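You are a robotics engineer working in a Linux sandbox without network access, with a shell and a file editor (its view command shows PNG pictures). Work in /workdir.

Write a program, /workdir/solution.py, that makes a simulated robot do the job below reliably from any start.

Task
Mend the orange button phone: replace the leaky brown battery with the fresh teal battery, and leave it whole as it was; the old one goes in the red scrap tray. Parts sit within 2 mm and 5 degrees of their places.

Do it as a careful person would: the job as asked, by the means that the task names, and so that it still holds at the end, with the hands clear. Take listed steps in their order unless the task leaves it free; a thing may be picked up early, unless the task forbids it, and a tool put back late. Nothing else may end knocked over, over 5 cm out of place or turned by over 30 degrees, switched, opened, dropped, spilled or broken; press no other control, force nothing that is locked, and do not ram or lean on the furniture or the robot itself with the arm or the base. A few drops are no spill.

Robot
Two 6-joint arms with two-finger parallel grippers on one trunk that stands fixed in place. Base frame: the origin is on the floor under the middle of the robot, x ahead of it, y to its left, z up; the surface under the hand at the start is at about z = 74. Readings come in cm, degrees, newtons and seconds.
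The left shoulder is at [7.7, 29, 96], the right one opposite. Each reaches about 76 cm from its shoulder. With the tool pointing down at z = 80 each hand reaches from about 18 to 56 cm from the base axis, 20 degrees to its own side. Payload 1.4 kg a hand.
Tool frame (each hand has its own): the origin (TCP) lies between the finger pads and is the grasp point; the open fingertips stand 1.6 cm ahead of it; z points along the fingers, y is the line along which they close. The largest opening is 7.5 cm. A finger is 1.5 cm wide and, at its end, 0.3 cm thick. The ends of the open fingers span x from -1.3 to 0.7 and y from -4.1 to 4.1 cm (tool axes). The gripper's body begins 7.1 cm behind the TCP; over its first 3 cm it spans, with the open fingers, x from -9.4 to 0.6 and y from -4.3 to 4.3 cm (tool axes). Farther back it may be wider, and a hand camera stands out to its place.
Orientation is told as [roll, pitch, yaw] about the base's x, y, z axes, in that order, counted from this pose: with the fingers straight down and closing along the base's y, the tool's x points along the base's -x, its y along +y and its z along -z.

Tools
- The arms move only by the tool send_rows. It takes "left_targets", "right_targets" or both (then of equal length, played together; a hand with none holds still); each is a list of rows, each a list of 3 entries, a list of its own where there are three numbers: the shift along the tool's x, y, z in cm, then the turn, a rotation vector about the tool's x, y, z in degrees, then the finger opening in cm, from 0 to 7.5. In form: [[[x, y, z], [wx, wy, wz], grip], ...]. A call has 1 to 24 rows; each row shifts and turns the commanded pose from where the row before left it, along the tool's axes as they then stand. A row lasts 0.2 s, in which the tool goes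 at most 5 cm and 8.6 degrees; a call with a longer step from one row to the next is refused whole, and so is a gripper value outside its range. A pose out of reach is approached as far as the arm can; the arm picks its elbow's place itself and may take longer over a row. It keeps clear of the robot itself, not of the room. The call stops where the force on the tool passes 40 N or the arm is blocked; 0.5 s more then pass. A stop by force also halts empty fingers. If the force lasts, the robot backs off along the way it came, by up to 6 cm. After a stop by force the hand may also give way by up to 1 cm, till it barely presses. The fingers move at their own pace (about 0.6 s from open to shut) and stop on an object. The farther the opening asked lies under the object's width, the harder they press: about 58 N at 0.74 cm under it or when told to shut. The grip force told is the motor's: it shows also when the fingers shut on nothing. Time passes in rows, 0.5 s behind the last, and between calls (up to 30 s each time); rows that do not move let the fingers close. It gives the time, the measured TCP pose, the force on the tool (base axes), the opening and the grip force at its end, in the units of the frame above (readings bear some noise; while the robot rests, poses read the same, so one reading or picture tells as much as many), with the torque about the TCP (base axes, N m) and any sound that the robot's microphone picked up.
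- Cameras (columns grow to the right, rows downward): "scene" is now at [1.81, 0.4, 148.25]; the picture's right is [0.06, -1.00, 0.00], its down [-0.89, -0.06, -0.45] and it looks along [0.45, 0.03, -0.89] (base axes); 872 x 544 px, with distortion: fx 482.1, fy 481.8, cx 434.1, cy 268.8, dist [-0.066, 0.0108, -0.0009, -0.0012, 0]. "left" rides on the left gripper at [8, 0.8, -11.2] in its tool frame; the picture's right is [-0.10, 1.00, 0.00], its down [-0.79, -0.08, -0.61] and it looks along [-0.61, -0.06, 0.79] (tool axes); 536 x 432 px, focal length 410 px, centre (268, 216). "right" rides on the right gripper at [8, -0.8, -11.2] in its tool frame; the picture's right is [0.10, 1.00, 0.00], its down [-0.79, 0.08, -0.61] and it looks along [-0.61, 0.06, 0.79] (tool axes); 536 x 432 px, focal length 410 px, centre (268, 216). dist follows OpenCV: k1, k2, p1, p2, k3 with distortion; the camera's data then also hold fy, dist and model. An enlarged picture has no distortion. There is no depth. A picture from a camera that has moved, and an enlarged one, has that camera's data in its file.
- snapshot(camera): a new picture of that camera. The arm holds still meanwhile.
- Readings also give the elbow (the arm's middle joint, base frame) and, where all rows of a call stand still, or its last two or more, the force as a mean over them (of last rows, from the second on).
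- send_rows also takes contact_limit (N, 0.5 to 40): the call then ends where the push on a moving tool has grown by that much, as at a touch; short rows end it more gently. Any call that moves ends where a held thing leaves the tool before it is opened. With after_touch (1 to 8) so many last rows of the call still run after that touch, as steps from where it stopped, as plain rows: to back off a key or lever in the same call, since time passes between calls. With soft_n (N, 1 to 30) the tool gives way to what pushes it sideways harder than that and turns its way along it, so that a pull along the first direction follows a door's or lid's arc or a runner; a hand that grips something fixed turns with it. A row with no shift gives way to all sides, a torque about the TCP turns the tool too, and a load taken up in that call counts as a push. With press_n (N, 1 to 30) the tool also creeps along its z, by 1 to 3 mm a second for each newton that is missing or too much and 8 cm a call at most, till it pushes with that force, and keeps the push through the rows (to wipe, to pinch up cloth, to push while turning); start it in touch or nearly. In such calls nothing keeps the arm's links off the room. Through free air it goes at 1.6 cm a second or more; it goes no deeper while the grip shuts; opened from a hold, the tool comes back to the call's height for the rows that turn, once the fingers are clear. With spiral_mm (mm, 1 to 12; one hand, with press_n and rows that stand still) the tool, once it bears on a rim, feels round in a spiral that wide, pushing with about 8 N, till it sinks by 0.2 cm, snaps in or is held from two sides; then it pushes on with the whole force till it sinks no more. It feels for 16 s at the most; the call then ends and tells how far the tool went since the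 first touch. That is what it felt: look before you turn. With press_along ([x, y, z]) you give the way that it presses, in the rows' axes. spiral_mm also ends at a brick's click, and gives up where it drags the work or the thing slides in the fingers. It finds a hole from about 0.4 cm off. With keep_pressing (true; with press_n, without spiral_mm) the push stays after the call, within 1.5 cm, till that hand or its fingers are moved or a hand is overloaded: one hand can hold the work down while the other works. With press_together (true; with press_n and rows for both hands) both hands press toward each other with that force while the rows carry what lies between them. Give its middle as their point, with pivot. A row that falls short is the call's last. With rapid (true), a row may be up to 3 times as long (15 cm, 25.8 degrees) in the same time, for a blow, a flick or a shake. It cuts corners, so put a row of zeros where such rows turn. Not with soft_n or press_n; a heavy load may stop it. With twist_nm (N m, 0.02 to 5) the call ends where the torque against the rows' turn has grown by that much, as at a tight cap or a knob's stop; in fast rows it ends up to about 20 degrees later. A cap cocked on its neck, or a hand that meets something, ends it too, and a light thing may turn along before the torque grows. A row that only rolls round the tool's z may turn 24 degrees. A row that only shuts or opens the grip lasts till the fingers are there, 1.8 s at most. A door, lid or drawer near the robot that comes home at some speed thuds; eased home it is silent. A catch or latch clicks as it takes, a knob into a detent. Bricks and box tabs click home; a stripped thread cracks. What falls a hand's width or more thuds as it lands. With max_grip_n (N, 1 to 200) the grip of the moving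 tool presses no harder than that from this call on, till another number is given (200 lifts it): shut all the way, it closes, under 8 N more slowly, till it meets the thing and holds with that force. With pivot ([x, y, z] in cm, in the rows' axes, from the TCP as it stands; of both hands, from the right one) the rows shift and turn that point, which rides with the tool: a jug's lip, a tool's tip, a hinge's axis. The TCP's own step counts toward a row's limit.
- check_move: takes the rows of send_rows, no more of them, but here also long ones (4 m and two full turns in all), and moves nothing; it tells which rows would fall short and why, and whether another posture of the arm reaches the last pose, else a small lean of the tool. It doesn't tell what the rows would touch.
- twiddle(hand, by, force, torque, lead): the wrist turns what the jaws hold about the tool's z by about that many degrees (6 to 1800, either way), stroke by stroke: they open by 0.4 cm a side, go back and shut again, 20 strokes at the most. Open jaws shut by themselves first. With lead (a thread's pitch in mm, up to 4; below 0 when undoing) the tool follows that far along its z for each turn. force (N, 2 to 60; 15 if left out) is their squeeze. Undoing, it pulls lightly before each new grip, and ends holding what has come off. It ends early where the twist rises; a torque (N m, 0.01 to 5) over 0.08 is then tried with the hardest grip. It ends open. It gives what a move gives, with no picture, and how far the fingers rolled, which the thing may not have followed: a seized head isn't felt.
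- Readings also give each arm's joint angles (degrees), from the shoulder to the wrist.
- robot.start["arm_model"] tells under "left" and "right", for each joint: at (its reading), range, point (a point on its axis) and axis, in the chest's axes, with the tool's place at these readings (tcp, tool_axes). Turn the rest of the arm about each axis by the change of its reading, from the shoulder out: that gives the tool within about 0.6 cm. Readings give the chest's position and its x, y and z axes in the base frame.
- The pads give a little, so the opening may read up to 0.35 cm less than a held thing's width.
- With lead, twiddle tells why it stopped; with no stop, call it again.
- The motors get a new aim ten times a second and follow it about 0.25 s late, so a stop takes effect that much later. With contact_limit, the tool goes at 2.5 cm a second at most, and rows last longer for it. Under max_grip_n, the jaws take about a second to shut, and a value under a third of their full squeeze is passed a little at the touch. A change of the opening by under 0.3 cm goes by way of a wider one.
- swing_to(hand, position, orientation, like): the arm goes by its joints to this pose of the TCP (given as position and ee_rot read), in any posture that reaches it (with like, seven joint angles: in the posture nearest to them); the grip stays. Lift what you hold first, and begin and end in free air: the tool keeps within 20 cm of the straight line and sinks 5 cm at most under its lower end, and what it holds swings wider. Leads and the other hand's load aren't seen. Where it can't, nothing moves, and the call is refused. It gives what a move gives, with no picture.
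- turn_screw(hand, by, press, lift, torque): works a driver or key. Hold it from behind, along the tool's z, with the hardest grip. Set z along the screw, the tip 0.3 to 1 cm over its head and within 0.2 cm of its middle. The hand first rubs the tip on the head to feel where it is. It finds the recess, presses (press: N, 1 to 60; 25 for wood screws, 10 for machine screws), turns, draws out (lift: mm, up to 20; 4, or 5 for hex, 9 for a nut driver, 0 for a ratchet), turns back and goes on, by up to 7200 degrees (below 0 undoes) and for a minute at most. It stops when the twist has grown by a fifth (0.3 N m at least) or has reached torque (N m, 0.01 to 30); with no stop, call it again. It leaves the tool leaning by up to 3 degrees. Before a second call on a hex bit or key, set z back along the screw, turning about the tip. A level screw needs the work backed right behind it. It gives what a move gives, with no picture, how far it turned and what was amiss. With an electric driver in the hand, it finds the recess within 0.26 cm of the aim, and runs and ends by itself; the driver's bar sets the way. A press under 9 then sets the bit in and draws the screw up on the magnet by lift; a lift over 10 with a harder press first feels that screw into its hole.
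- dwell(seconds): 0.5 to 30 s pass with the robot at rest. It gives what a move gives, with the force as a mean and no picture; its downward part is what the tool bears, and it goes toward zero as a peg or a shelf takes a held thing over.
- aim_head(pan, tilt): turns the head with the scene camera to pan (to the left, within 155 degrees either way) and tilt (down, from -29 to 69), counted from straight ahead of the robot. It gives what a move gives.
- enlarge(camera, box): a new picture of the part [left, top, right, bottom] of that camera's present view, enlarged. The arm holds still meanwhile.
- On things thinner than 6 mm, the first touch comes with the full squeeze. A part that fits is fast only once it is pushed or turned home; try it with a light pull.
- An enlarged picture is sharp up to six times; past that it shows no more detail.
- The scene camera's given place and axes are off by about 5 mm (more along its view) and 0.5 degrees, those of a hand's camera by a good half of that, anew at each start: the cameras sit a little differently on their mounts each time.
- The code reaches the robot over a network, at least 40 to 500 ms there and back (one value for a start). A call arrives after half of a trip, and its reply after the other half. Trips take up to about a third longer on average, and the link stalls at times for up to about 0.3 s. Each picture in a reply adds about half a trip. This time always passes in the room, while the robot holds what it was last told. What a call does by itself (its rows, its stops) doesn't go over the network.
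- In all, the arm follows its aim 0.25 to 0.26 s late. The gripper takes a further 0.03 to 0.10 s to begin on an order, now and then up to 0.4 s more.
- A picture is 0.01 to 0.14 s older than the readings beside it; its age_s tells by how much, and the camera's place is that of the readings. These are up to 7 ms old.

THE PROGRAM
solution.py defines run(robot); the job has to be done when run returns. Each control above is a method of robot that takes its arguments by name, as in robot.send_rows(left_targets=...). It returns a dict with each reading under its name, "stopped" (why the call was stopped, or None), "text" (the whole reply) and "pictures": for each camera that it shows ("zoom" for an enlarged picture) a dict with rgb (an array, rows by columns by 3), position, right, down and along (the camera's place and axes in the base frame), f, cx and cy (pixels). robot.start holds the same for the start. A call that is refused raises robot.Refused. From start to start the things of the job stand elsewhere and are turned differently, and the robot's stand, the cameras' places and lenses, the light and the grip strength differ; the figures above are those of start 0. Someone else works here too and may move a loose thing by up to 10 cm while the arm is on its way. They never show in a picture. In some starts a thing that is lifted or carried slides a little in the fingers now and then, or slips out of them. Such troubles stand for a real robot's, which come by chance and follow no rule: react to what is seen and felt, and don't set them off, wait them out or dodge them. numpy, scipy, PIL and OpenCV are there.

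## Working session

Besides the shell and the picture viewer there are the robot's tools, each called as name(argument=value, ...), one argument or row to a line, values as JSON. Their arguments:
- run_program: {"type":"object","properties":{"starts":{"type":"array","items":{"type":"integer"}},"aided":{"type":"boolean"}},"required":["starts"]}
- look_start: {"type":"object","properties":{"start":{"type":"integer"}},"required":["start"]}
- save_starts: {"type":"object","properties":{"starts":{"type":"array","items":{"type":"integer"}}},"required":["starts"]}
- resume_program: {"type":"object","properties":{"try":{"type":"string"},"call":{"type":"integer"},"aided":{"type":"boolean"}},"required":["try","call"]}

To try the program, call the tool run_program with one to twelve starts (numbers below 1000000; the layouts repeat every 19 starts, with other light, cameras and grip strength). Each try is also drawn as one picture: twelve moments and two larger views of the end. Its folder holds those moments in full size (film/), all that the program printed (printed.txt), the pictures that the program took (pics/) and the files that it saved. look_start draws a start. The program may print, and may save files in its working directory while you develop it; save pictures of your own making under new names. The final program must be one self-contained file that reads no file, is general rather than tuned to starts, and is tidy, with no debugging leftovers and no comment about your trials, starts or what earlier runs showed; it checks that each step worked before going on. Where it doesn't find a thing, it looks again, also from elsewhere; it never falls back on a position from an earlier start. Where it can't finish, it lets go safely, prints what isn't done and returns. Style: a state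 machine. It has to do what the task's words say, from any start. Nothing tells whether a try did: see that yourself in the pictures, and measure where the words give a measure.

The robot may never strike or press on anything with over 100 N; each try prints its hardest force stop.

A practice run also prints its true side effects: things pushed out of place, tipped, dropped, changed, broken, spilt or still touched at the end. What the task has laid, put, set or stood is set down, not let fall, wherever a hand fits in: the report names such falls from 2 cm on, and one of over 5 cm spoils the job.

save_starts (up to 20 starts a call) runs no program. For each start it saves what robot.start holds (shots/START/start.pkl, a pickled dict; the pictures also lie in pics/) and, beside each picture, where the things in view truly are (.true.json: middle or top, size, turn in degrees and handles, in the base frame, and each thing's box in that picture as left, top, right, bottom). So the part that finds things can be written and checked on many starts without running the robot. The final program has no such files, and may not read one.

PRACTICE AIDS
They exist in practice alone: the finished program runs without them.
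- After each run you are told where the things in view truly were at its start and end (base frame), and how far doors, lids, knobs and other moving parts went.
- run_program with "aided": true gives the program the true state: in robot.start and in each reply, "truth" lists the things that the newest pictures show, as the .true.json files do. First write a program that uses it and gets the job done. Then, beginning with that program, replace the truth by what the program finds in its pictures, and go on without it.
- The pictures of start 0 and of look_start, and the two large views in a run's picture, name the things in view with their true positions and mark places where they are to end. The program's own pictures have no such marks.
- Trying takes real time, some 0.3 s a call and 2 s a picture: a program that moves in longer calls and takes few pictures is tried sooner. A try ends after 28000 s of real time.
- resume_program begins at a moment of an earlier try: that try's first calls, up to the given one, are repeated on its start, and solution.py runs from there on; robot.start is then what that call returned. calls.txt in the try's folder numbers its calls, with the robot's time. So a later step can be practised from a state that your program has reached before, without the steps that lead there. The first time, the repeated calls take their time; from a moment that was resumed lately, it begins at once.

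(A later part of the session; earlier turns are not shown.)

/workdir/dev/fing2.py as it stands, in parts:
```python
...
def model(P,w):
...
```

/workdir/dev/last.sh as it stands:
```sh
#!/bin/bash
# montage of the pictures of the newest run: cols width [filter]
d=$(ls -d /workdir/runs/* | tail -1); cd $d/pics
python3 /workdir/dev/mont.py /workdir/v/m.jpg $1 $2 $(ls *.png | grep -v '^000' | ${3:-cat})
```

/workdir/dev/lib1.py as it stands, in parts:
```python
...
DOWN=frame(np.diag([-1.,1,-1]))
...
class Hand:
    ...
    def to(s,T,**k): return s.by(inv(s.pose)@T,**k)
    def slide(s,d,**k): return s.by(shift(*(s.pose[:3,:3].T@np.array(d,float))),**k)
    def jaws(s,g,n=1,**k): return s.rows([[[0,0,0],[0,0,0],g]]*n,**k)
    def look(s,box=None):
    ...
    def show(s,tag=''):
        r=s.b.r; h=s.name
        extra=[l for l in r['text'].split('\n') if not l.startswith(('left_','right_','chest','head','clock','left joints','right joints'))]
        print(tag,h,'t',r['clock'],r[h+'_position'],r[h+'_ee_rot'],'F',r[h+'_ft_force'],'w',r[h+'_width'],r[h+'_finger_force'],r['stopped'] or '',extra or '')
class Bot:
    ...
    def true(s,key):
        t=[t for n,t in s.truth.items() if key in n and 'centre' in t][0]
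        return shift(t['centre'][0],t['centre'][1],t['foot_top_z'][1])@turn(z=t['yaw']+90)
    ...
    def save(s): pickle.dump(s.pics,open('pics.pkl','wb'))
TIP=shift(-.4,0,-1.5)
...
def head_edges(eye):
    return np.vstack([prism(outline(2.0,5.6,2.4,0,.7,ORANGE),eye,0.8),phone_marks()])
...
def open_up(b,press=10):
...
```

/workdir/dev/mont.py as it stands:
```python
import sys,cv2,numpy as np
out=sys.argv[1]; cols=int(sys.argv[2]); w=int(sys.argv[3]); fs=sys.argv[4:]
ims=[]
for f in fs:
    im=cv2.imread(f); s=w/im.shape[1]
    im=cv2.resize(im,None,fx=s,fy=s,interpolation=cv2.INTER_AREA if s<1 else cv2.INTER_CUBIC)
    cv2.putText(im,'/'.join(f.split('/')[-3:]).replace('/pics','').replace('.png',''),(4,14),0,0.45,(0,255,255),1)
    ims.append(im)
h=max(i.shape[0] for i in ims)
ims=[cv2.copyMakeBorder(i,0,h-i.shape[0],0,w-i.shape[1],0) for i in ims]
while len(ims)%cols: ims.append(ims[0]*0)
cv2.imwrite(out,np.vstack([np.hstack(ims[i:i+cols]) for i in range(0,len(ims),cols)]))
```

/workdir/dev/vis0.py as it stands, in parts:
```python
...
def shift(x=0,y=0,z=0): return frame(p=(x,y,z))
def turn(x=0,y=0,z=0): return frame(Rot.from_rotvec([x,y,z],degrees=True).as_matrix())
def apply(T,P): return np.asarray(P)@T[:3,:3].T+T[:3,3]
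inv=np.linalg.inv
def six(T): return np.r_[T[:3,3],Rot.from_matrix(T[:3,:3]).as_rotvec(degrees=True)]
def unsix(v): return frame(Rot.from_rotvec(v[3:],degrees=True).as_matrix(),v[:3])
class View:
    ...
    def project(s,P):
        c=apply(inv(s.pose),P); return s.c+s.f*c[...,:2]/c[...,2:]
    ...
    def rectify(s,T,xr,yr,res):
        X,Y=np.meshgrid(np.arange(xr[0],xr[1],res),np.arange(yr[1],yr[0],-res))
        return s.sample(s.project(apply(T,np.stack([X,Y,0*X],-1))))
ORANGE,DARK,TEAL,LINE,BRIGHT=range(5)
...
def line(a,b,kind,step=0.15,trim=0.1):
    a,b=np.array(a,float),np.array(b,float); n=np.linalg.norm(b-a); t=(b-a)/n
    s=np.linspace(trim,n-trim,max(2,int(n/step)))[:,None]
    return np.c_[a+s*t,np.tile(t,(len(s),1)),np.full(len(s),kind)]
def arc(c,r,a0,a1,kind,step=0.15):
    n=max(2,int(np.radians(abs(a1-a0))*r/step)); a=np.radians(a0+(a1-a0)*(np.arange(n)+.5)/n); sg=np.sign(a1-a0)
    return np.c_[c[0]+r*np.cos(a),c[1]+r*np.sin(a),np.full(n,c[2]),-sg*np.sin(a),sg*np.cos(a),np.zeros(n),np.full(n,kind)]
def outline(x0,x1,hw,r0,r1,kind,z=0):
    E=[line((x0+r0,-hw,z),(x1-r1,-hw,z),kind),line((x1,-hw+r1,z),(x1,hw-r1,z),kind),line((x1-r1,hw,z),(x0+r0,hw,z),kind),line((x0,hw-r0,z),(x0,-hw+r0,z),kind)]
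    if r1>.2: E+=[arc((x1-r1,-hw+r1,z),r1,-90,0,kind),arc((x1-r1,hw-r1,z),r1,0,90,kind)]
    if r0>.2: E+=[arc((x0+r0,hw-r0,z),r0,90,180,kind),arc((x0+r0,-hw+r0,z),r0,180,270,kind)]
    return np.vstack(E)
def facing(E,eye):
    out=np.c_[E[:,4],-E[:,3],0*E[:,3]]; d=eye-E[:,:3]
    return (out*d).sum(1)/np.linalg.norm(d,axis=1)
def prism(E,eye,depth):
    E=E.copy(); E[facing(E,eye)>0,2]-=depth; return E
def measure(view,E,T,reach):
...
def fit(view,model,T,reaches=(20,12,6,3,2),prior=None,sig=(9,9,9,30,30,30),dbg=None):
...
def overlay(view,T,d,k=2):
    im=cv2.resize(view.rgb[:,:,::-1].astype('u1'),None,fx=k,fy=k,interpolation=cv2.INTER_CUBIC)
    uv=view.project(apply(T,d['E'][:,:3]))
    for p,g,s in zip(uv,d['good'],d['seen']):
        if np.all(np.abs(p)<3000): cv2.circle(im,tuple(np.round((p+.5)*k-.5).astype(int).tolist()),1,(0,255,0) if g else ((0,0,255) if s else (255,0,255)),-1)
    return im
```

View /workdir/v/m.jpg

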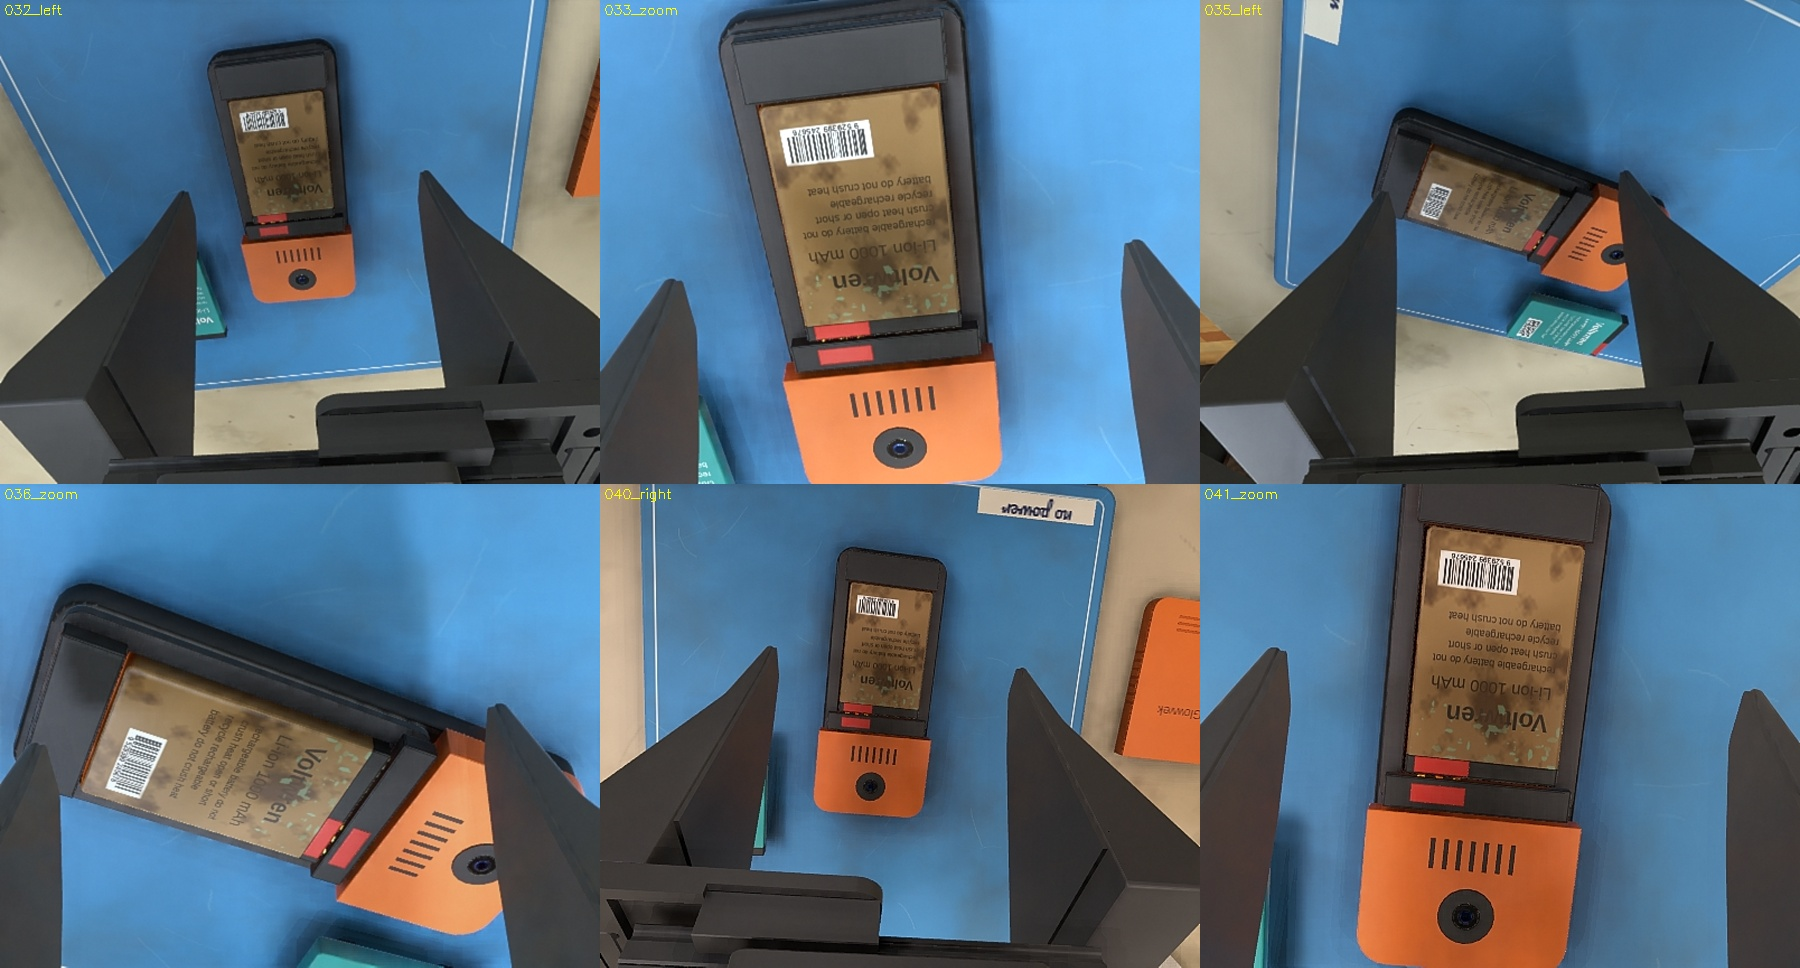

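```bash
cd /workdir; cat > dev/t2.py <<'EOF'
import sys; sys.path.insert(0,'dev')
exec(open('dev/vis0.py').read()); exec(open('dev/lib1.py').read())
pics=pickle.load(open('runs/009_start0/pics.pkl','rb'))
T0=shift(37.4,-5.5,76.1)@turn(z=-34)
def opened(eye):
    B=outline(-5.6,5.6,2.4,.7,.7,DARK,-.8); B=B[B[:,0]<1.5]; B=prism(B,eye,.7)
    return np.vstack([head_edges(eye),B])
rect=[]
for k in (-6,-5,-4,-3,-2,-1):
    pic,pose,mount,w,tr=pics[k]
    v=View(pic,pose@mount); d={}
    if k%2==0: T,q=fit(v,opened,T0,reaches=[40,30,20,12,6,3,2],dbg=d)
    else: T,q=fit(v,opened,T,reaches=[4,3,2],dbg=d)
    print(k,six(inv(T0)@T),q,d['sd'],np.median(abs(d['r'][d['ok']])),apply(inv(T),v.pose[:3,3]))
    if k%2:
      for z in(-.25,-.8):
        im=v.rectify(T@shift(z=z),(-6.2,3.2),(-3.,3.),1/90)[:,:,::-1]; im=(255*(im/255)**.55).astype('u1').copy()
        for x in range(-6,4): cv2.line(im,(int((x+6.2)*90),0),(int((x+6.2)*90),548),(0,255,0),1)
        for y in range(-3,4): cv2.line(im,(0,int((y+3.)*90)),(900,int((y+3.)*90)),(0,255,0),1)
        rect.append(im)
cv2.imwrite('v/m2.jpg',np.vstack([np.hstack(rect[i:i+2]) for i in(0,2,4)]))
EOF
python3 dev/t2.py
```

```text
-6 [ 0.51 -0.61 -0.09  0.73 -4.98  1.9 ] 0.8505747126436781 [0.01 0.01 0.03 0.64 0.32 0.11] 0.26577435072634503 [-8.59  1.88 16.81]
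-5 [ 0.49 -0.59 -0.14 -1.47 -6.32  1.66] 0.6057692307692307 [0.01 0.01 0.02 0.72 0.31 0.08] 0.5866761556668817 [-8.19  1.18 17.11]
-4 [ 0.37 -0.58  1.18  6.53 -0.06  0.7 ] 0.578544061302682 [0.01 0.02 0.03 0.26 0.31 0.32] 0.4364791773644541 [-5.87 12.02 10.49]
-3 [ 0.36 -0.71  0.99  4.83 -1.32  1.52] 0.4708171206225681 [0.01 0.02 0.02 0.2  0.28 0.24] 0.5960956813150076 [-5.44 11.93 11.14]
-2 [-0.03 -0.28  0.17 -6.77 -0.82 -2.03] 0.735632183908046 [0.02 0.01 0.02 0.75 0.66 0.16] 0.498778171925949 [-0.68 -2.78 19.17]
-1 [ 0.1  -0.35 -0.28 -0.36 -2.78 -1.2 ] 0.568075117370892 [0.01 0.01 0.03 0.96 0.48 0.13] 0.7445160758006785 [-0.18 -0.54 19.84]
```

View /workdir/v/m2.jpg

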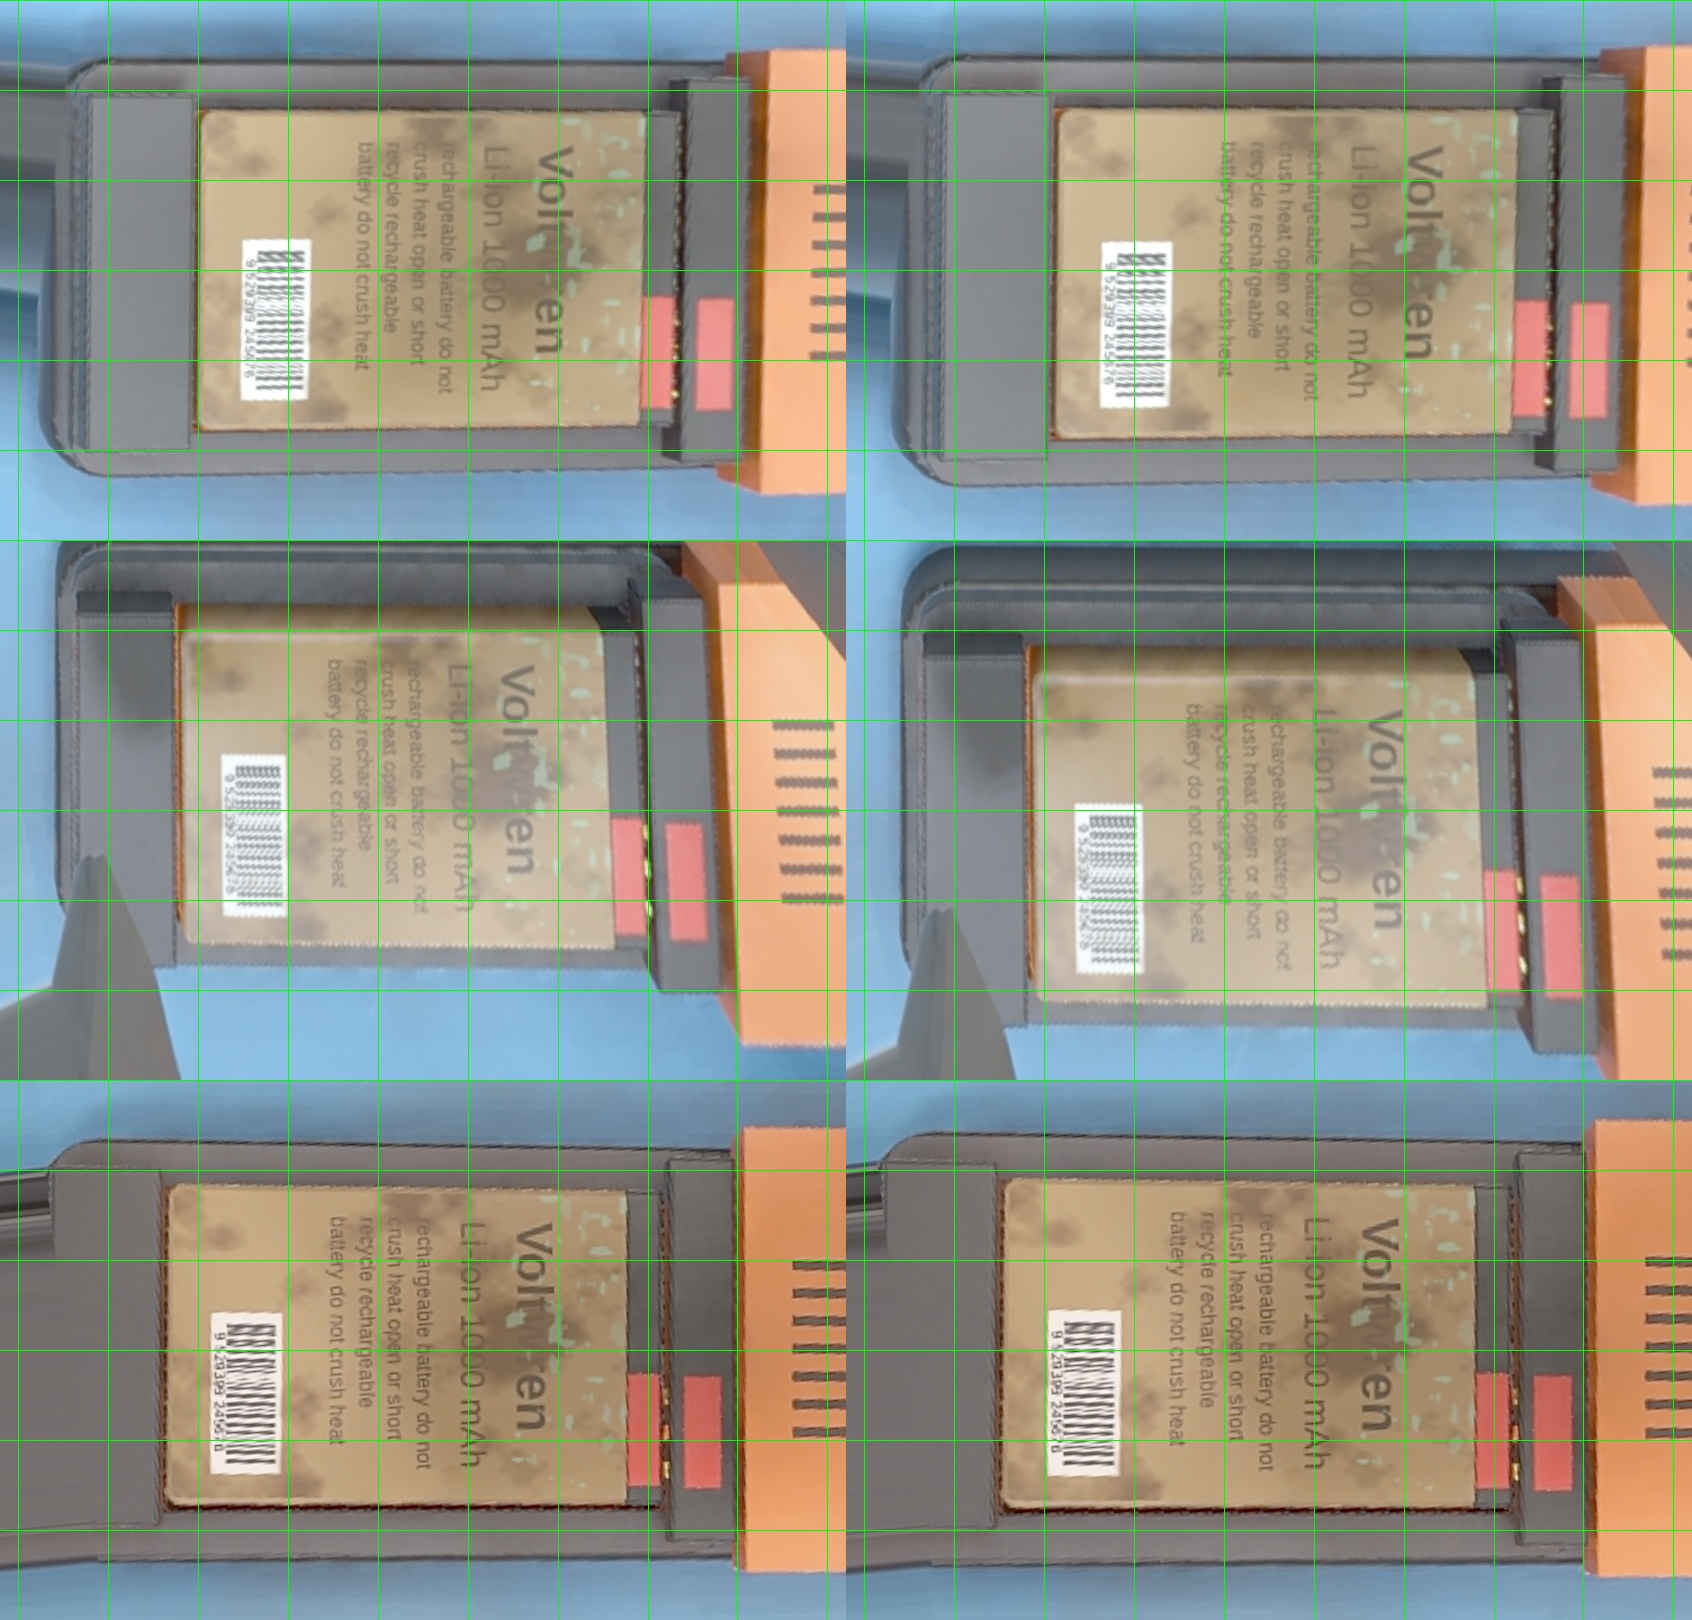

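```bash
cd /workdir; cat > dev/e8.py <<'EOF'
def run(robot):
    b=Bot(robot); A=b.L
    open_up(b)
    A.slide([-5,15,8]); A=b.R
    P=b.true('phone')
    def head(eye):
        S=[line(a,c,DARK,.1,.08) for y in np.arange(-.9,1,.3) for a,c in(((2.55,y-.055,0),(3.25,y-.055,0)),((3.25,y+.055,0),(2.55,y+.055,0)))]
        return np.vstack([head_edges(eye)]+S)
    A.to(P@shift(-1.4,0,3)@DOWN@TIP,grip=7.5); A.show()
    Q,q=fit(A.look(),head_edges,P,reaches=(40,30,20,12,6,3,2),sig=(1,1,1,2,2,2)); 
    P=Q; P[:3,:3]=turn(-1.3,2.3,-35.6)[:3,:3]
    def rel():
        nonlocal P
        P,q=fit(A.look(),head_edges,P,reaches=(12,6,3,2),sig=(1,1,1,.1,.1,.1)); X=inv(P)@A.pose; print('  rel',six(X@DOWN),apply(X,[0,0,1.6]),q); return X
    rel()
    G=shift(-1.45,0,-.6)@DOWN@shift(0,0,-1.6)
    A.to(P@shift(0,0,1.)@G,grip=4.1); rel()
    A.to(P@shift(0,0,.6)@G); rel()
    A.to(P@G,step=.3); A.show(); rel()
    A.jaws(0,6,max_grip_n=20); A.show('shut'); rel(); b.tr('phone','brown')
    for i in range(5):
        A.slide([0,0,.5]); A.show('up'); b.tr('phone','brown')
    A.look()
    A.slide([0,0,1]); A.slide([-9,-16,0]); A.slide([0,0,-5.5],step=.5,contact_limit=6); A.show(); A.jaws(5,3); A.slide([0,0,4]); b.tr('brown'); A.look()
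    P=b.true('phone')
    for yaw,pitch,off in((0,0,(-3,0,3.5)),(0,-25,(-1.4,0,2.5)),(0,30,(-1,0,5.5)),(45,0,(-3,-2,3)),(90,0,(0,-3.5,3)),(90,-42,(0,-4.5,2)),(130,0,(2,-2,3)),(-40,0,(-3,2,3))):
        A.to(P@shift(*off)@turn(z=yaw)@turn(y=pitch)@DOWN@TIP,grip=7.5); A.show()
        v=A.look(); u=v.project(apply(P,[0,0,-.5])); A.look([u[0]-150,max(0,u[1]-135),u[0]+150,max(0,u[1]-135)+242])
    b.save()
EOF
cat dev/vis0.py dev/lib1.py dev/e8.py > solution.py
```

```text
(no output)
```

run_program(
  starts=[0],
  aided=true,
)

```text
start 0: the program ran to its end; ended at 77 s after 74 calls; force stops 0; side effects: none; picture: runs/010_start0/film.png
truly, at the start (base frame, cm): orange button phone middle [37.4, -5.7, 75.3], turned -124.0 degrees; fresh teal battery middle [38.5, -13.6, 75.6], turned -122.0 degrees; orange battery cover middle [35.9, -4.7, 75.7], turned -124.0 degrees; scrap top [33.9, 23.1, 74.4], turned -90.0 degrees; red scrap tray middle [33.9, 23.1, 75.5], turned -90.0 degrees; blue repair pad middle [39.2, -6.7, 74.6], turned -122.0 degrees; battery leaflet middle [71.4, -16.7, 87.3], turned -77.0 degrees
truly, at the end (base frame, cm): orange button phone middle [37.3, -5.3, 75.3], turned -124.0 degrees; fresh teal battery middle [38.5, -13.6, 75.6], turned -122.0 degrees; orange battery cover middle [44.1, 7.5, 74.4], turned -124.0 degrees; leaky brown battery middle [27.4, -20.9, 74.3], turned -124.0 degrees; scrap top [33.9, 23.1, 74.4], turned -90.0 degrees; blue repair pad middle [39.2, -6.7, 74.6], turned -122.0 degrees; red scrap tray middle [33.9, 23.1, 75.5], turned -90.0 degrees; battery leaflet middle [71.4, -16.7, 87.3], turned -77.0 degrees
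.4, 5.3, 0.6] 
up right t 43.6 [36.23, -4.91, 77.17] [-1.6, 2.1, -35.4] F [0.9, 1.2, -1.1] w 3.32 16.7  
     orange button phone [37.4, -5.3, 75.3] -124.0 0 [74.6, 76.1] [4.8, 11.2, 1.5] 
     leaky brown battery [36.1, -4.5, 75.6] -124.0 0 [75.3, 75.9] [3.4, 5.3, 0.6] 
up right t 44.3 [36.05, -5.04, 77.44] [-2.0, 2.2, -35.4] F [-1.6, -1.7, -0.3] w 3.32 16.6  
     orange button phone [37.3, -5.3, 75.3] -124.0 0 [74.6, 76.1] [4.8, 11.2, 1.5] 
     leaky brown battery [35.9, -4.6, 75.9] -124.0 1 [75.5, 76.2] [3.4, 5.3, 0.6] 
up right t 45.1 [35.93, -5.04, 78.02] [-2.2, 2.3, -35.4] F [1.6, 1.2, -1.6] w 3.32 16.6  
     orange button phone [37.3, -5.3, 75.3] -124.0 0 [74.6, 76.1] [4.8, 11.2, 1.5] 
     leaky brown battery [35.9, -4.7, 76.4] -124.0 1 [76.1, 76.7] [3.4, 5.3, 0.6] 
up right t 45.9 [35.99, -5.12, 78.49] [-2.3, 2.3, -35.7] F [0.7, -0.2, -2.5] w 3.32 17.2  
     orange button phone [37.3, -5.3, 75.3] -124.0 0 [74.6, 76.1] [4.8, 11.2, 1.5] 
     leaky brown battery [35.9, -4.7, 76.9] -124.0 1 [76.5, 77.2] [3.4, 5.3, 0.6] 
up right t 46.6 [35.99, -5.03, 78.91] [-2.2, 2.3, -35.7] F [-0.2, -0.5, -0.7] w 3.32 17.2  
     orange button phone [37.3, -5.3, 75.3] -124.0 0 [74.6, 76.1] [4.8, 11.2, 1.5] 
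     leaky brown battery [35.9, -4.6, 77.3] -124.0 1 [77.0, 77.6] [3.4, 5.3, 0.6] 
 right t 52.6 [27.31, -21.01, 75.84] [-1.8, 2.0, -35.8] F [-0.3, 0.4, -0.5] w 3.32 16.3 stopped in row 11 (right hand): the force on the tool changed by as much as was asked; the commanded pose now lies on the row's line, as far along as the tool got ["stopped in row 11 (right hand): the force on the tool changed by as much as was asked; the commanded pose now lies on the row's line, as far along as the tool got"]
     leaky brown battery [27.4, -20.9, 74.3] -124.0 0 [74.0, 74.6] [3.4, 5.3, 0.6] 
 right t 57.2 [35.4, -4.01, 81.34] [0.5, -0.2, -34.0] F [0.9, 1.6, 0.5] w 7.53 0.0  
 right t 58.8 [35.84, -4.31, 79.95] [-0.7, -24.7, -33.5] F [2.2, 1.6, -1.5] w 7.53 0.0  
 right t 61.1 [37.19, -5.37, 82.98] [0.9, 28.9, -33.9] F [0.1, -0.6, -0.2] w 7.53 0.0  
 right t 63.5 [34.04, -5.27, 80.32] [0.3, 1.4, 10.7] F [3.4, 2.4, -0.8] w 7.53 0.0  
 right t 65.7 [35.63, -7.8, 80.51] [-0.2, 0.1, 56.0] F [0.1, 1.2, -1.2] w 7.53 0.0  
 right t 67.8 [34.4, -9.58, 79.55] [-0.3, -41.9, 56.8] F [0.9, 0.6, -0.1] w 7.53 0.0  
 right t 70.4 [37.98, -7.76, 80.78] [-0.5, -0.7, 95.5] F [1.4, 0.5, 0.8] w 7.53 0.1  
 right t 76.9 [35.91, -2.46, 80.29] [-0.7, -0.5, -73.5] F [1.8, 1.8, -0.1] w 7.53 0.1
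```

```bash
cd /workdir; sed -n 28,42p runs/010_start0/printed.txt; dev/last.sh 3 600 'grep zoom'
```

```text
     orange battery cover [44.1, 7.5, 74.4] -124.0 0 [74.0, 74.7] [4.8, 7.6, 0.8] 
     leaky brown battery [36.1, -4.6, 75.6] -124.0 0 [75.3, 75.8] [3.4, 5.3, 0.6] 
 right t 36.7 [36.68, -4.96, 80.64] [0.5, -0.2, -33.8] F [-3.2, -2.6, 0.7] w 7.51 0.1  
  rel [-1.18  0.25  4.68  2.38 -1.99  1.81] [-1.12  0.32  3.08] 0.7785714285714286
  rel [-1.59 -0.22  2.04 -0.5  -0.27  0.23] [-1.58 -0.23  0.44] 0.75
  rel [-1.57  0.15  1.61  0.01  0.15 -0.35] [-1.57  0.15  0.01] 0.7413793103448276
 right t 40.2 [36.36, -4.93, 77.15] [-1.7, 1.8, -35.4] F [1.1, 2.0, -0.3] w 4.12 0.1  
  rel [-1.55  0.15  1.07  0.19  0.03  0.25] [-1.55  0.16 -0.53] 0.7894736842105263
shut right t 42.7 [36.33, -4.86, 77.11] [-1.4, 2.0, -35.4] F [0.8, 0.8, 1.6] w 3.32 17.0  
  rel [-3.52 -0.1   2.72  0.49  0.22  0.25] [-3.52 -0.09  1.12] 0.6666666666666666
     orange button phone [37.4, -5.3, 75.3] -124.0 0 [74.6, 76.1] [4.8, 11.2, 1.5] 
     leaky brown battery [36.2, -4.4, 75.6] -124.0 0 [75.3, 75.9] [3.4, 5.3, 0.6] 
up right t 43.6 [36.23, -4.91, 77.17] [-1.6, 2.1, -35.4] F [0.9, 1.2, -1.1] w 3.32 16.7  
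     orange button phone [37.4, -5.3, 75.3] -124.0 0 [74.6, 76.1] [4.8, 11.2, 1.5] 
     leaky brown battery [36.1, -4.5, 75.6] -124.0 0 [75.3, 75.9] [3.4, 5.3, 0.6] 
```

View /workdir/v/m.jpg

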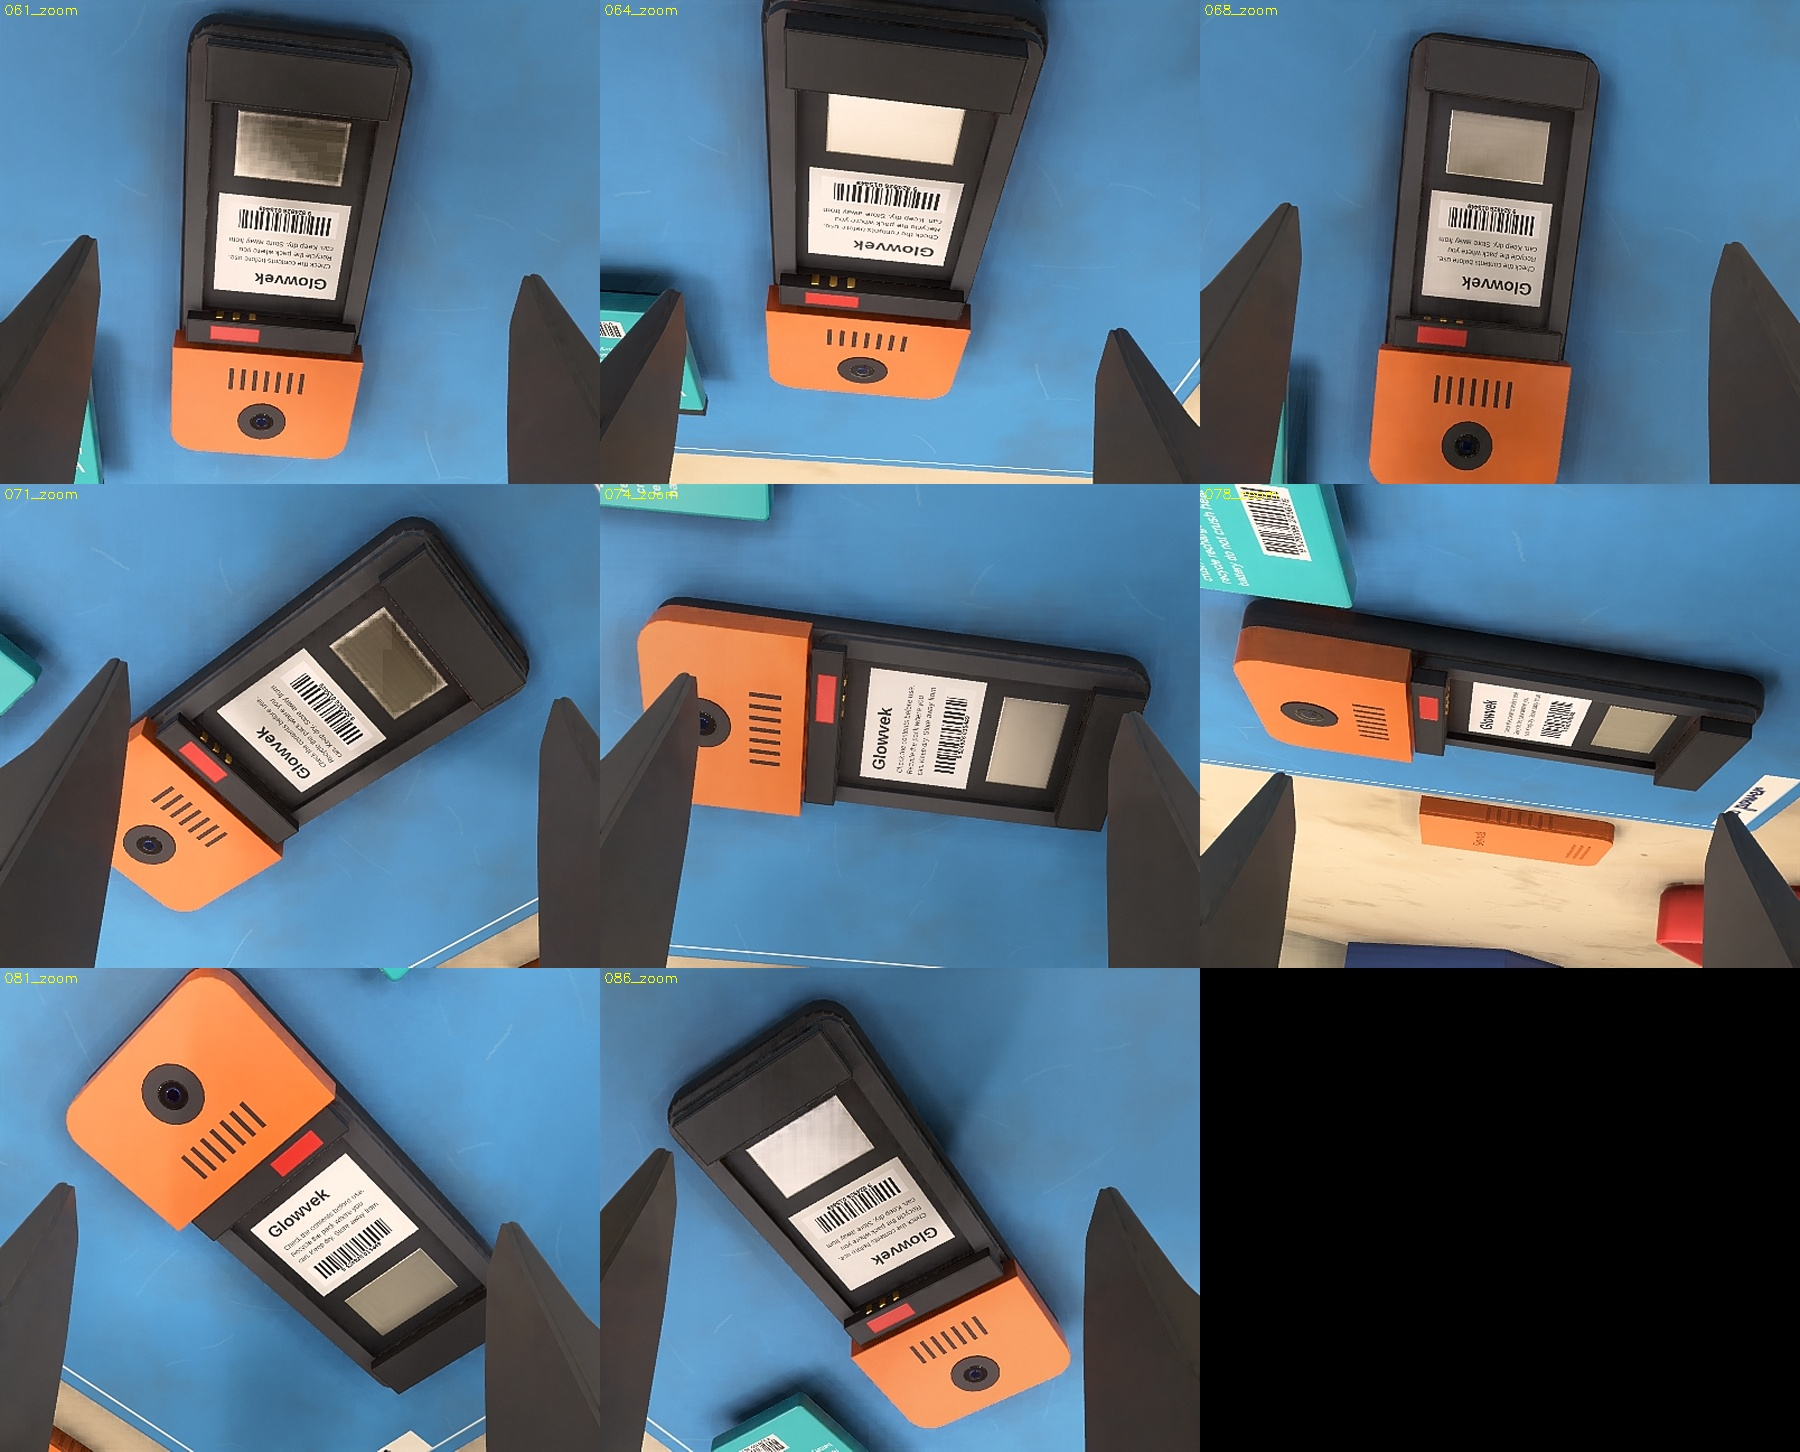

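```bash
cd /workdir; cat > dev/bundle.py <<'EOF'
import sys; sys.path.insert(0,'dev')
exec(open('dev/vis0.py').read()); exec(open('dev/lib1.py').read())
def mkview(rec):
    pic,pose,mount,w,tr=rec; v=View(pic,pose@mount); m=np.zeros(v.hidden.shape,'u1')
    for g in(1,-1):
        Q=np.array([[.55,-.1,1.75],[.55,.4,1.75],[.55,.9,-1.1],[.6,2.5,-5.2],[.6,2.5,-7],[-5,.1,-7],[-5,.05,-3.3],[-.6,-.1,1.7]])
        cv2.fillPoly(m,[np.round(v.project(apply(pose,Q*[1,g,1]+[0,g*w/2,0]))).astype(int)],1)
    v.hidden=cv2.dilate(m,np.ones((7,7),'u1'))>0
    return v
def rect(x0,x1,y0,y1,z,kind,step=.15,trim=.1):
    c=[(x0,y0,z),(x1,y0,z),(x1,y1,z),(x0,y1,z)]
    return np.vstack([line(c[i],c[(i+1)%4],kind,step,trim) for i in range(4)])
def bundle(views,Ts,model,p,free,reaches=(8,6,4,3,2,2)):
    n=len(free)
    for reach in reaches:
        N=n+6*len(views); H=np.zeros((N,N)); g=np.zeros(N); R=[]
        for k,(v,T) in enumerate(zip(views,Ts)):
            eye=apply(inv(T),v.pose[:3,3]); E=model(eye,p); hit,nn,seen,ok=measure(v,E,T,reach)
            res=lambda E,T:((v.project(apply(T,E[:,:3]))-hit)*nn).sum(1)
            r=res(E,T); J=[]
            for f in free:
                for e in(1e-5,-1e-5):
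                    E2=model(eye,{**p,f:p[f]+e})
                    if E2.shape==E.shape and abs(E2-E).max()<1e-3: J.append((res(E2,T)-r)/e); break
                else: J.append(r*0)
            J=np.stack(J+[(res(E,T@unsix(1e-3*e))-r)/1e-3 for e in np.eye(6)],1)
            w=ok/(1+(r/max(.4,reach*.25))**2); idx=np.r_[0:n,n+6*k:n+6*k+6]
            H[np.ix_(idx,idx)]+=J.T@(w[:,None]*J); g[idx]+=J.T@(w*r); R.append(abs(r[ok]))
        H+=np.eye(N)*1e-1; H[:n,:n]+=np.eye(n)*10; dx=-np.linalg.solve(H,g)
        for i,f in enumerate(free): p[f]+=dx[i]
        Ts=[T@unsix(dx[n+6*k:n+6*k+6]) for k,T in enumerate(Ts)]
    sd=np.sqrt(np.diag(inv(H)))
    print({f:(round(float(p[f]),3),round(float(sd[i]),3)) for i,f in enumerate(free)},np.round([np.median(r) for r in R],2))
    return Ts
def slots(): return np.vstack([line(a,c,DARK,.1,.08) for y in np.arange(-.9,1,.3) for a,c in(((2.55,y-.055,0),(3.25,y-.055,0)),((3.25,y+.055,0),(2.55,y+.055,0)))])
EOF
cat > dev/t3.py <<'EOF'
exec(open('dev/bundle.py').read())
pics=pickle.load(open('runs/010_start0/pics.pkl','rb'))[-16:]
T0=shift(37.3,-5.8,76.0)@turn(-1.3,2.3,-35.5)
p=dict(hx=2.02,hz=.8,r=.7,lx=4.33,lr=.65,a0=-1.9,a1=.7,ay=1.4,az=-.8,m0=-3.8,m1=-2.2,my=1.2,r0=1.4,r1=1.8,ry0=-1.5,ry1=-.3,rz=-.2,bw=2.25,bx=5.45,br=.6,bz=-.7,bw2=2.25,bx2=5.45,br2=.6,bz2=-1.4)
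def head(eye,p):
    E=outline(p['hx'],5.6,2.4,0,p['r'],ORANGE); fr=E[:,4]<-.999; f=facing(E,eye)>0
    keep=~(fr&f); E[f,2]-=p['hz']
    return np.vstack([E[keep],arc((p['lx'],0,0),p['lr'],0,360,DARK,.12)])
def inner(eye,p):
    return np.vstack([head(eye,p),rect(p['a0'],p['a1'],-p['ay'],p['ay'],p['az'],BRIGHT),rect(p['m0'],p['m1'],-p['my'],p['my'],p['az'],BRIGHT),rect(p['r0'],p['r1'],p['ry0'],p['ry1'],p['rz'],ORANGE,.1,.06)])
views=[];Ts=[]
for i in range(0,16,2):
    v=mkview(pics[i]); T,q=fit(v,lambda e:inner(e,p),T0,reaches=[30,20,12,8,6],sig=(1,1,1,1,1,1)); 
    v=mkview(pics[i+1]); T,q=fit(v,lambda e:inner(e,p),T,reaches=[12,8,6],sig=(1,1,1,1,1,1)); views.append(v); Ts.append(T)
fr='hx hz r lx lr a0 a1 ay az m0 m1 my r0 r1 ry0 ry1 rz'.split()
Ts=bundle(views,Ts,inner,p,fr,(14,12,10,8,6,4,3,2,2))
for T in Ts: print(six(inv(T0)@T))
def full(eye,p):
    U=outline(-p['bx'],5.6,p['bw'],p['br'],.7,DARK,p['bz']); Lo=outline(-p['bx2'],5.6,p['bw2'],p['br2'],.7,DARK,p['bz2'])
    U=U[(facing(U,eye)<-.03)&(U[:,0]<1)]; Lo=Lo[(facing(Lo,eye)>.2)&(Lo[:,0]<1)]
    return np.vstack([inner(eye,p),U,Lo])
Ts=bundle(views,Ts,full,p,fr+'bw bx br bz bw2 bx2 br2 bz2'.split(),(8,6,4,3,2,2))
pickle.dump((Ts,p),open('v/bay.pkl','wb'))
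ims=[]
for v,T in zip(views,Ts):
    d={}; T,q=fit(v,lambda e:full(e,p),T,reaches=[2],dbg=d); ims.append(overlay(v,T,d,1))
cv2.imwrite('v/m.jpg',np.vstack([np.hstack(ims[i:i+4]) for i in(0,4)]))
EOF
python3 dev/t3.py
```

```text
{'hx': (2.048, 0.008), 'hz': (0.77, 0.011), 'r': (0.717, 0.016), 'lx': (4.324, 0.006), 'lr': (0.651, 0.003), 'a0': (-1.904, 0.013), 'a1': (0.709, 0.009), 'ay': (1.51, 0.003), 'az': (-0.741, 0.009), 'm0': (-3.847, 0.015), 'm1': (-2.356, 0.013), 'my': (1.203, 0.003), 'r0': (1.407, 0.009), 'r1': (1.811, 0.008), 'ry0': (-1.508, 0.006), 'ry1': (-0.302, 0.006), 'rz': (-0.17, 0.008)} [0.11 0.15 0.1  0.09 0.12 0.13 0.12 0.07]
[ 0.06 -0.1  -0.12  0.26 -0.12 -0.27]
[ 0.2  -0.02 -0.2   0.61 -0.59  0.07]
[-0.16  0.    0.37 -0.25  0.53 -0.44]
[-0.05  0.01 -0.07  0.06 -0.42 -0.09]
[-0.08 -0.02 -0.06 -0.06 -0.27 -0.1 ]
[-0.14  0.2  -0.61  0.09  0.91  0.73]
[-0.22 -0.11 -0.14 -0.15 -0.14 -0.02]
[-0.02 -0.15 -0.16  0.41 -0.16 -0.08]
{'hx': (2.047, 0.008), 'hz': (0.77, 0.01), 'r': (0.719, 0.017), 'lx': (4.322, 0.006), 'lr': (0.651, 0.003), 'a0': (-1.906, 0.011), 'a1': (0.71, 0.008), 'ay': (1.509, 0.003), 'az': (-0.756, 0.008), 'm0': (-3.85, 0.013), 'm1': (-2.358, 0.011), 'my': (1.204, 0.003), 'r0': (1.403, 0.008), 'r1': (1.809, 0.007), 'ry0': (-1.506, 0.006), 'ry1': (-0.301, 0.006), 'rz': (-0.176, 0.007), 'bw': (2.308, 0.004), 'bx': (5.573, 0.016), 'br': (0.701, 0.023), 'bz': (-0.718, 0.011), 'bw2': (2.303, 0.006), 'bx2': (5.584, 0.014), 'br2': (0.706, 0.021), 'bz2': (-1.418, 0.013)} [0.17 0.21 0.13 0.13 0.23 0.19 0.08 0.09]
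```

View /workdir/v/m.jpg

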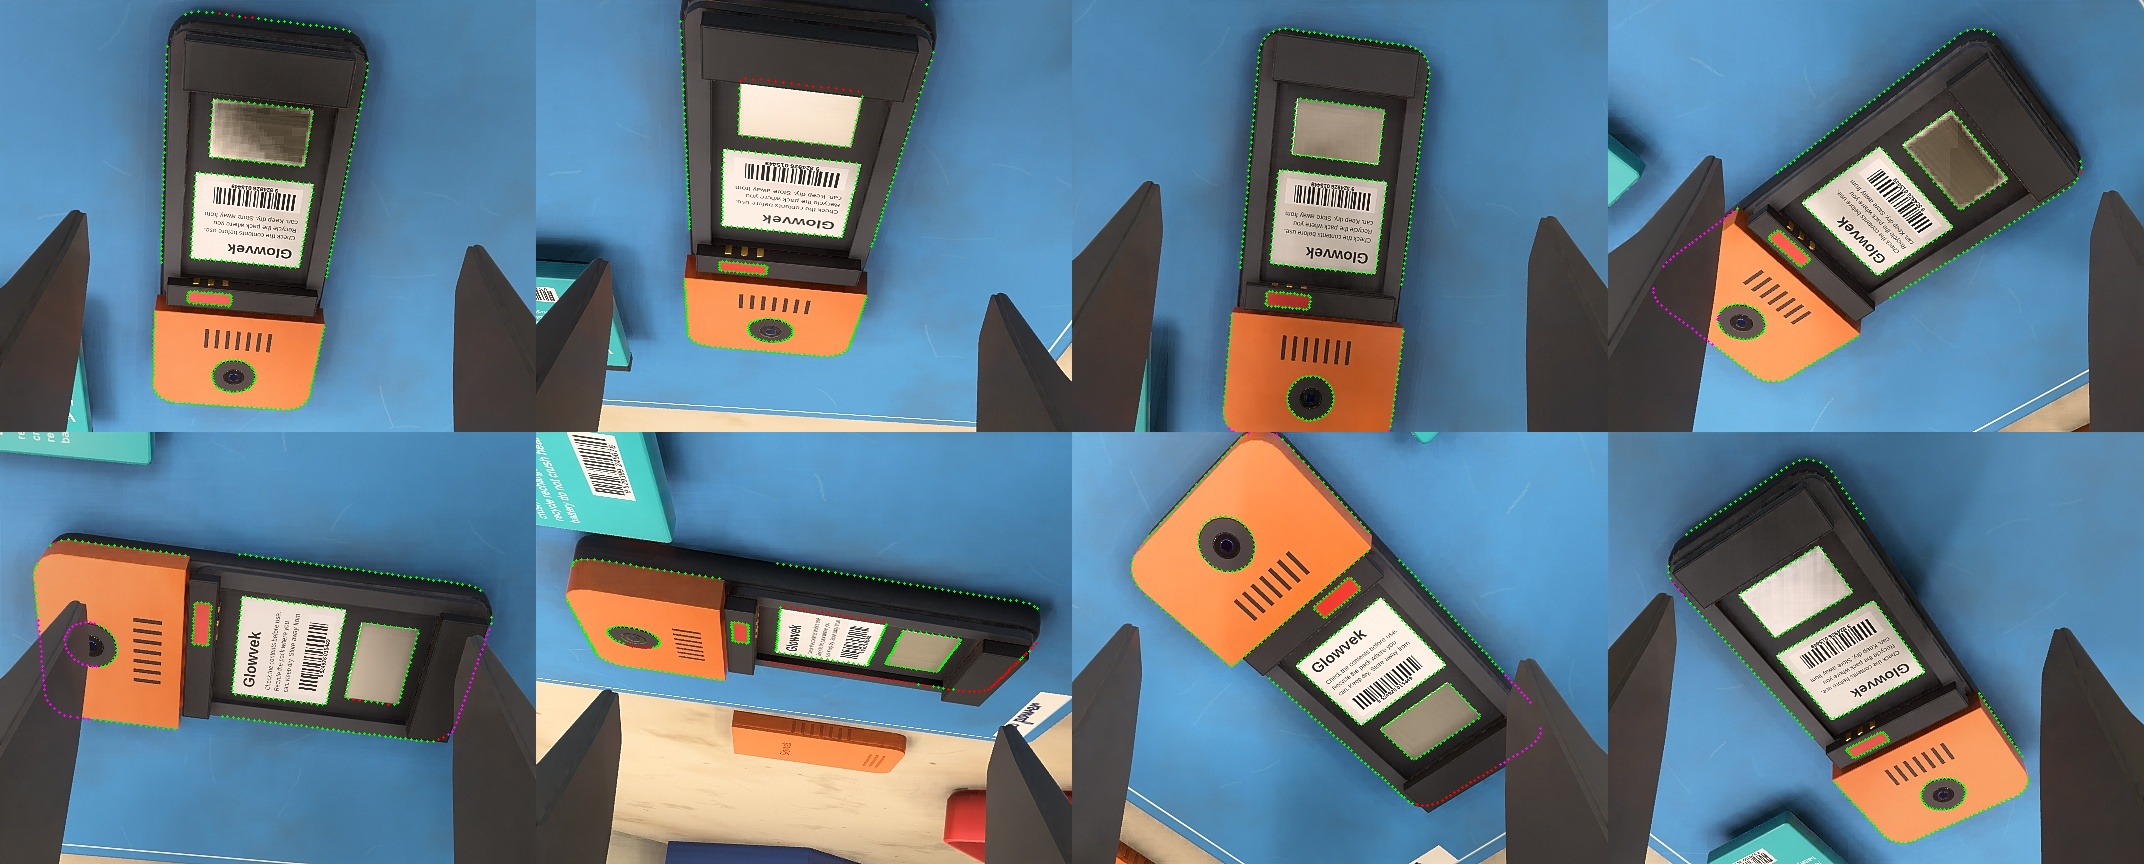

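```bash
cd /workdir; cat > dev/t4.py <<'EOF'
exec(open('dev/bundle.py').read())
pics=pickle.load(open('runs/010_start0/pics.pkl','rb'))[-16:]
Ts,p=pickle.load(open('v/bay.pkl','rb'))
ims=[]
def box(x0,x1,y0,y1,z0,z1):
    c=[(x0,y0),(x1,y0),(x1,y1),(x0,y1)]; S=[]
    for i in range(4):
        S+=[((*c[i],z1),(*c[(i+1)%4],z1)),((*c[i],z0),(*c[i],z1))]
    return S
W=box(-5.3,-4.15,-1.95,1.95,-.6,-.18)+box(1.3,1.92,-2.1,2.1,-.6,-.18)+box(-4.15,1.3,-1.76,1.76,-.76,-.56)
for k in (0,4,6,5):
    v=mkview(pics[2*k+1]); T=Ts[k]
    im=np.clip((v.rgb[:,:,::-1]-10)*3,0,255).astype('u1'); s=1.7
    im=cv2.resize(im,None,fx=s,fy=s,interpolation=cv2.INTER_CUBIC)
    for a,b in W:
        for t in np.linspace(0,1,2+int(np.linalg.norm(np.subtract(a,b))*2)):
            u=(v.project(apply(T,np.array(a)*t+np.array(b)*(1-t)))+.5)*s-.5
            cv2.circle(im,(int(round(u[0])),int(round(u[1]))),1,(0,0,255),-1)
    ims.append(im)
cv2.imwrite('v/m.jpg',np.vstack([np.hstack(ims[i:i+2]) for i in(0,2)]))
EOF
python3 dev/t4.py
```

```text
(no output)
```

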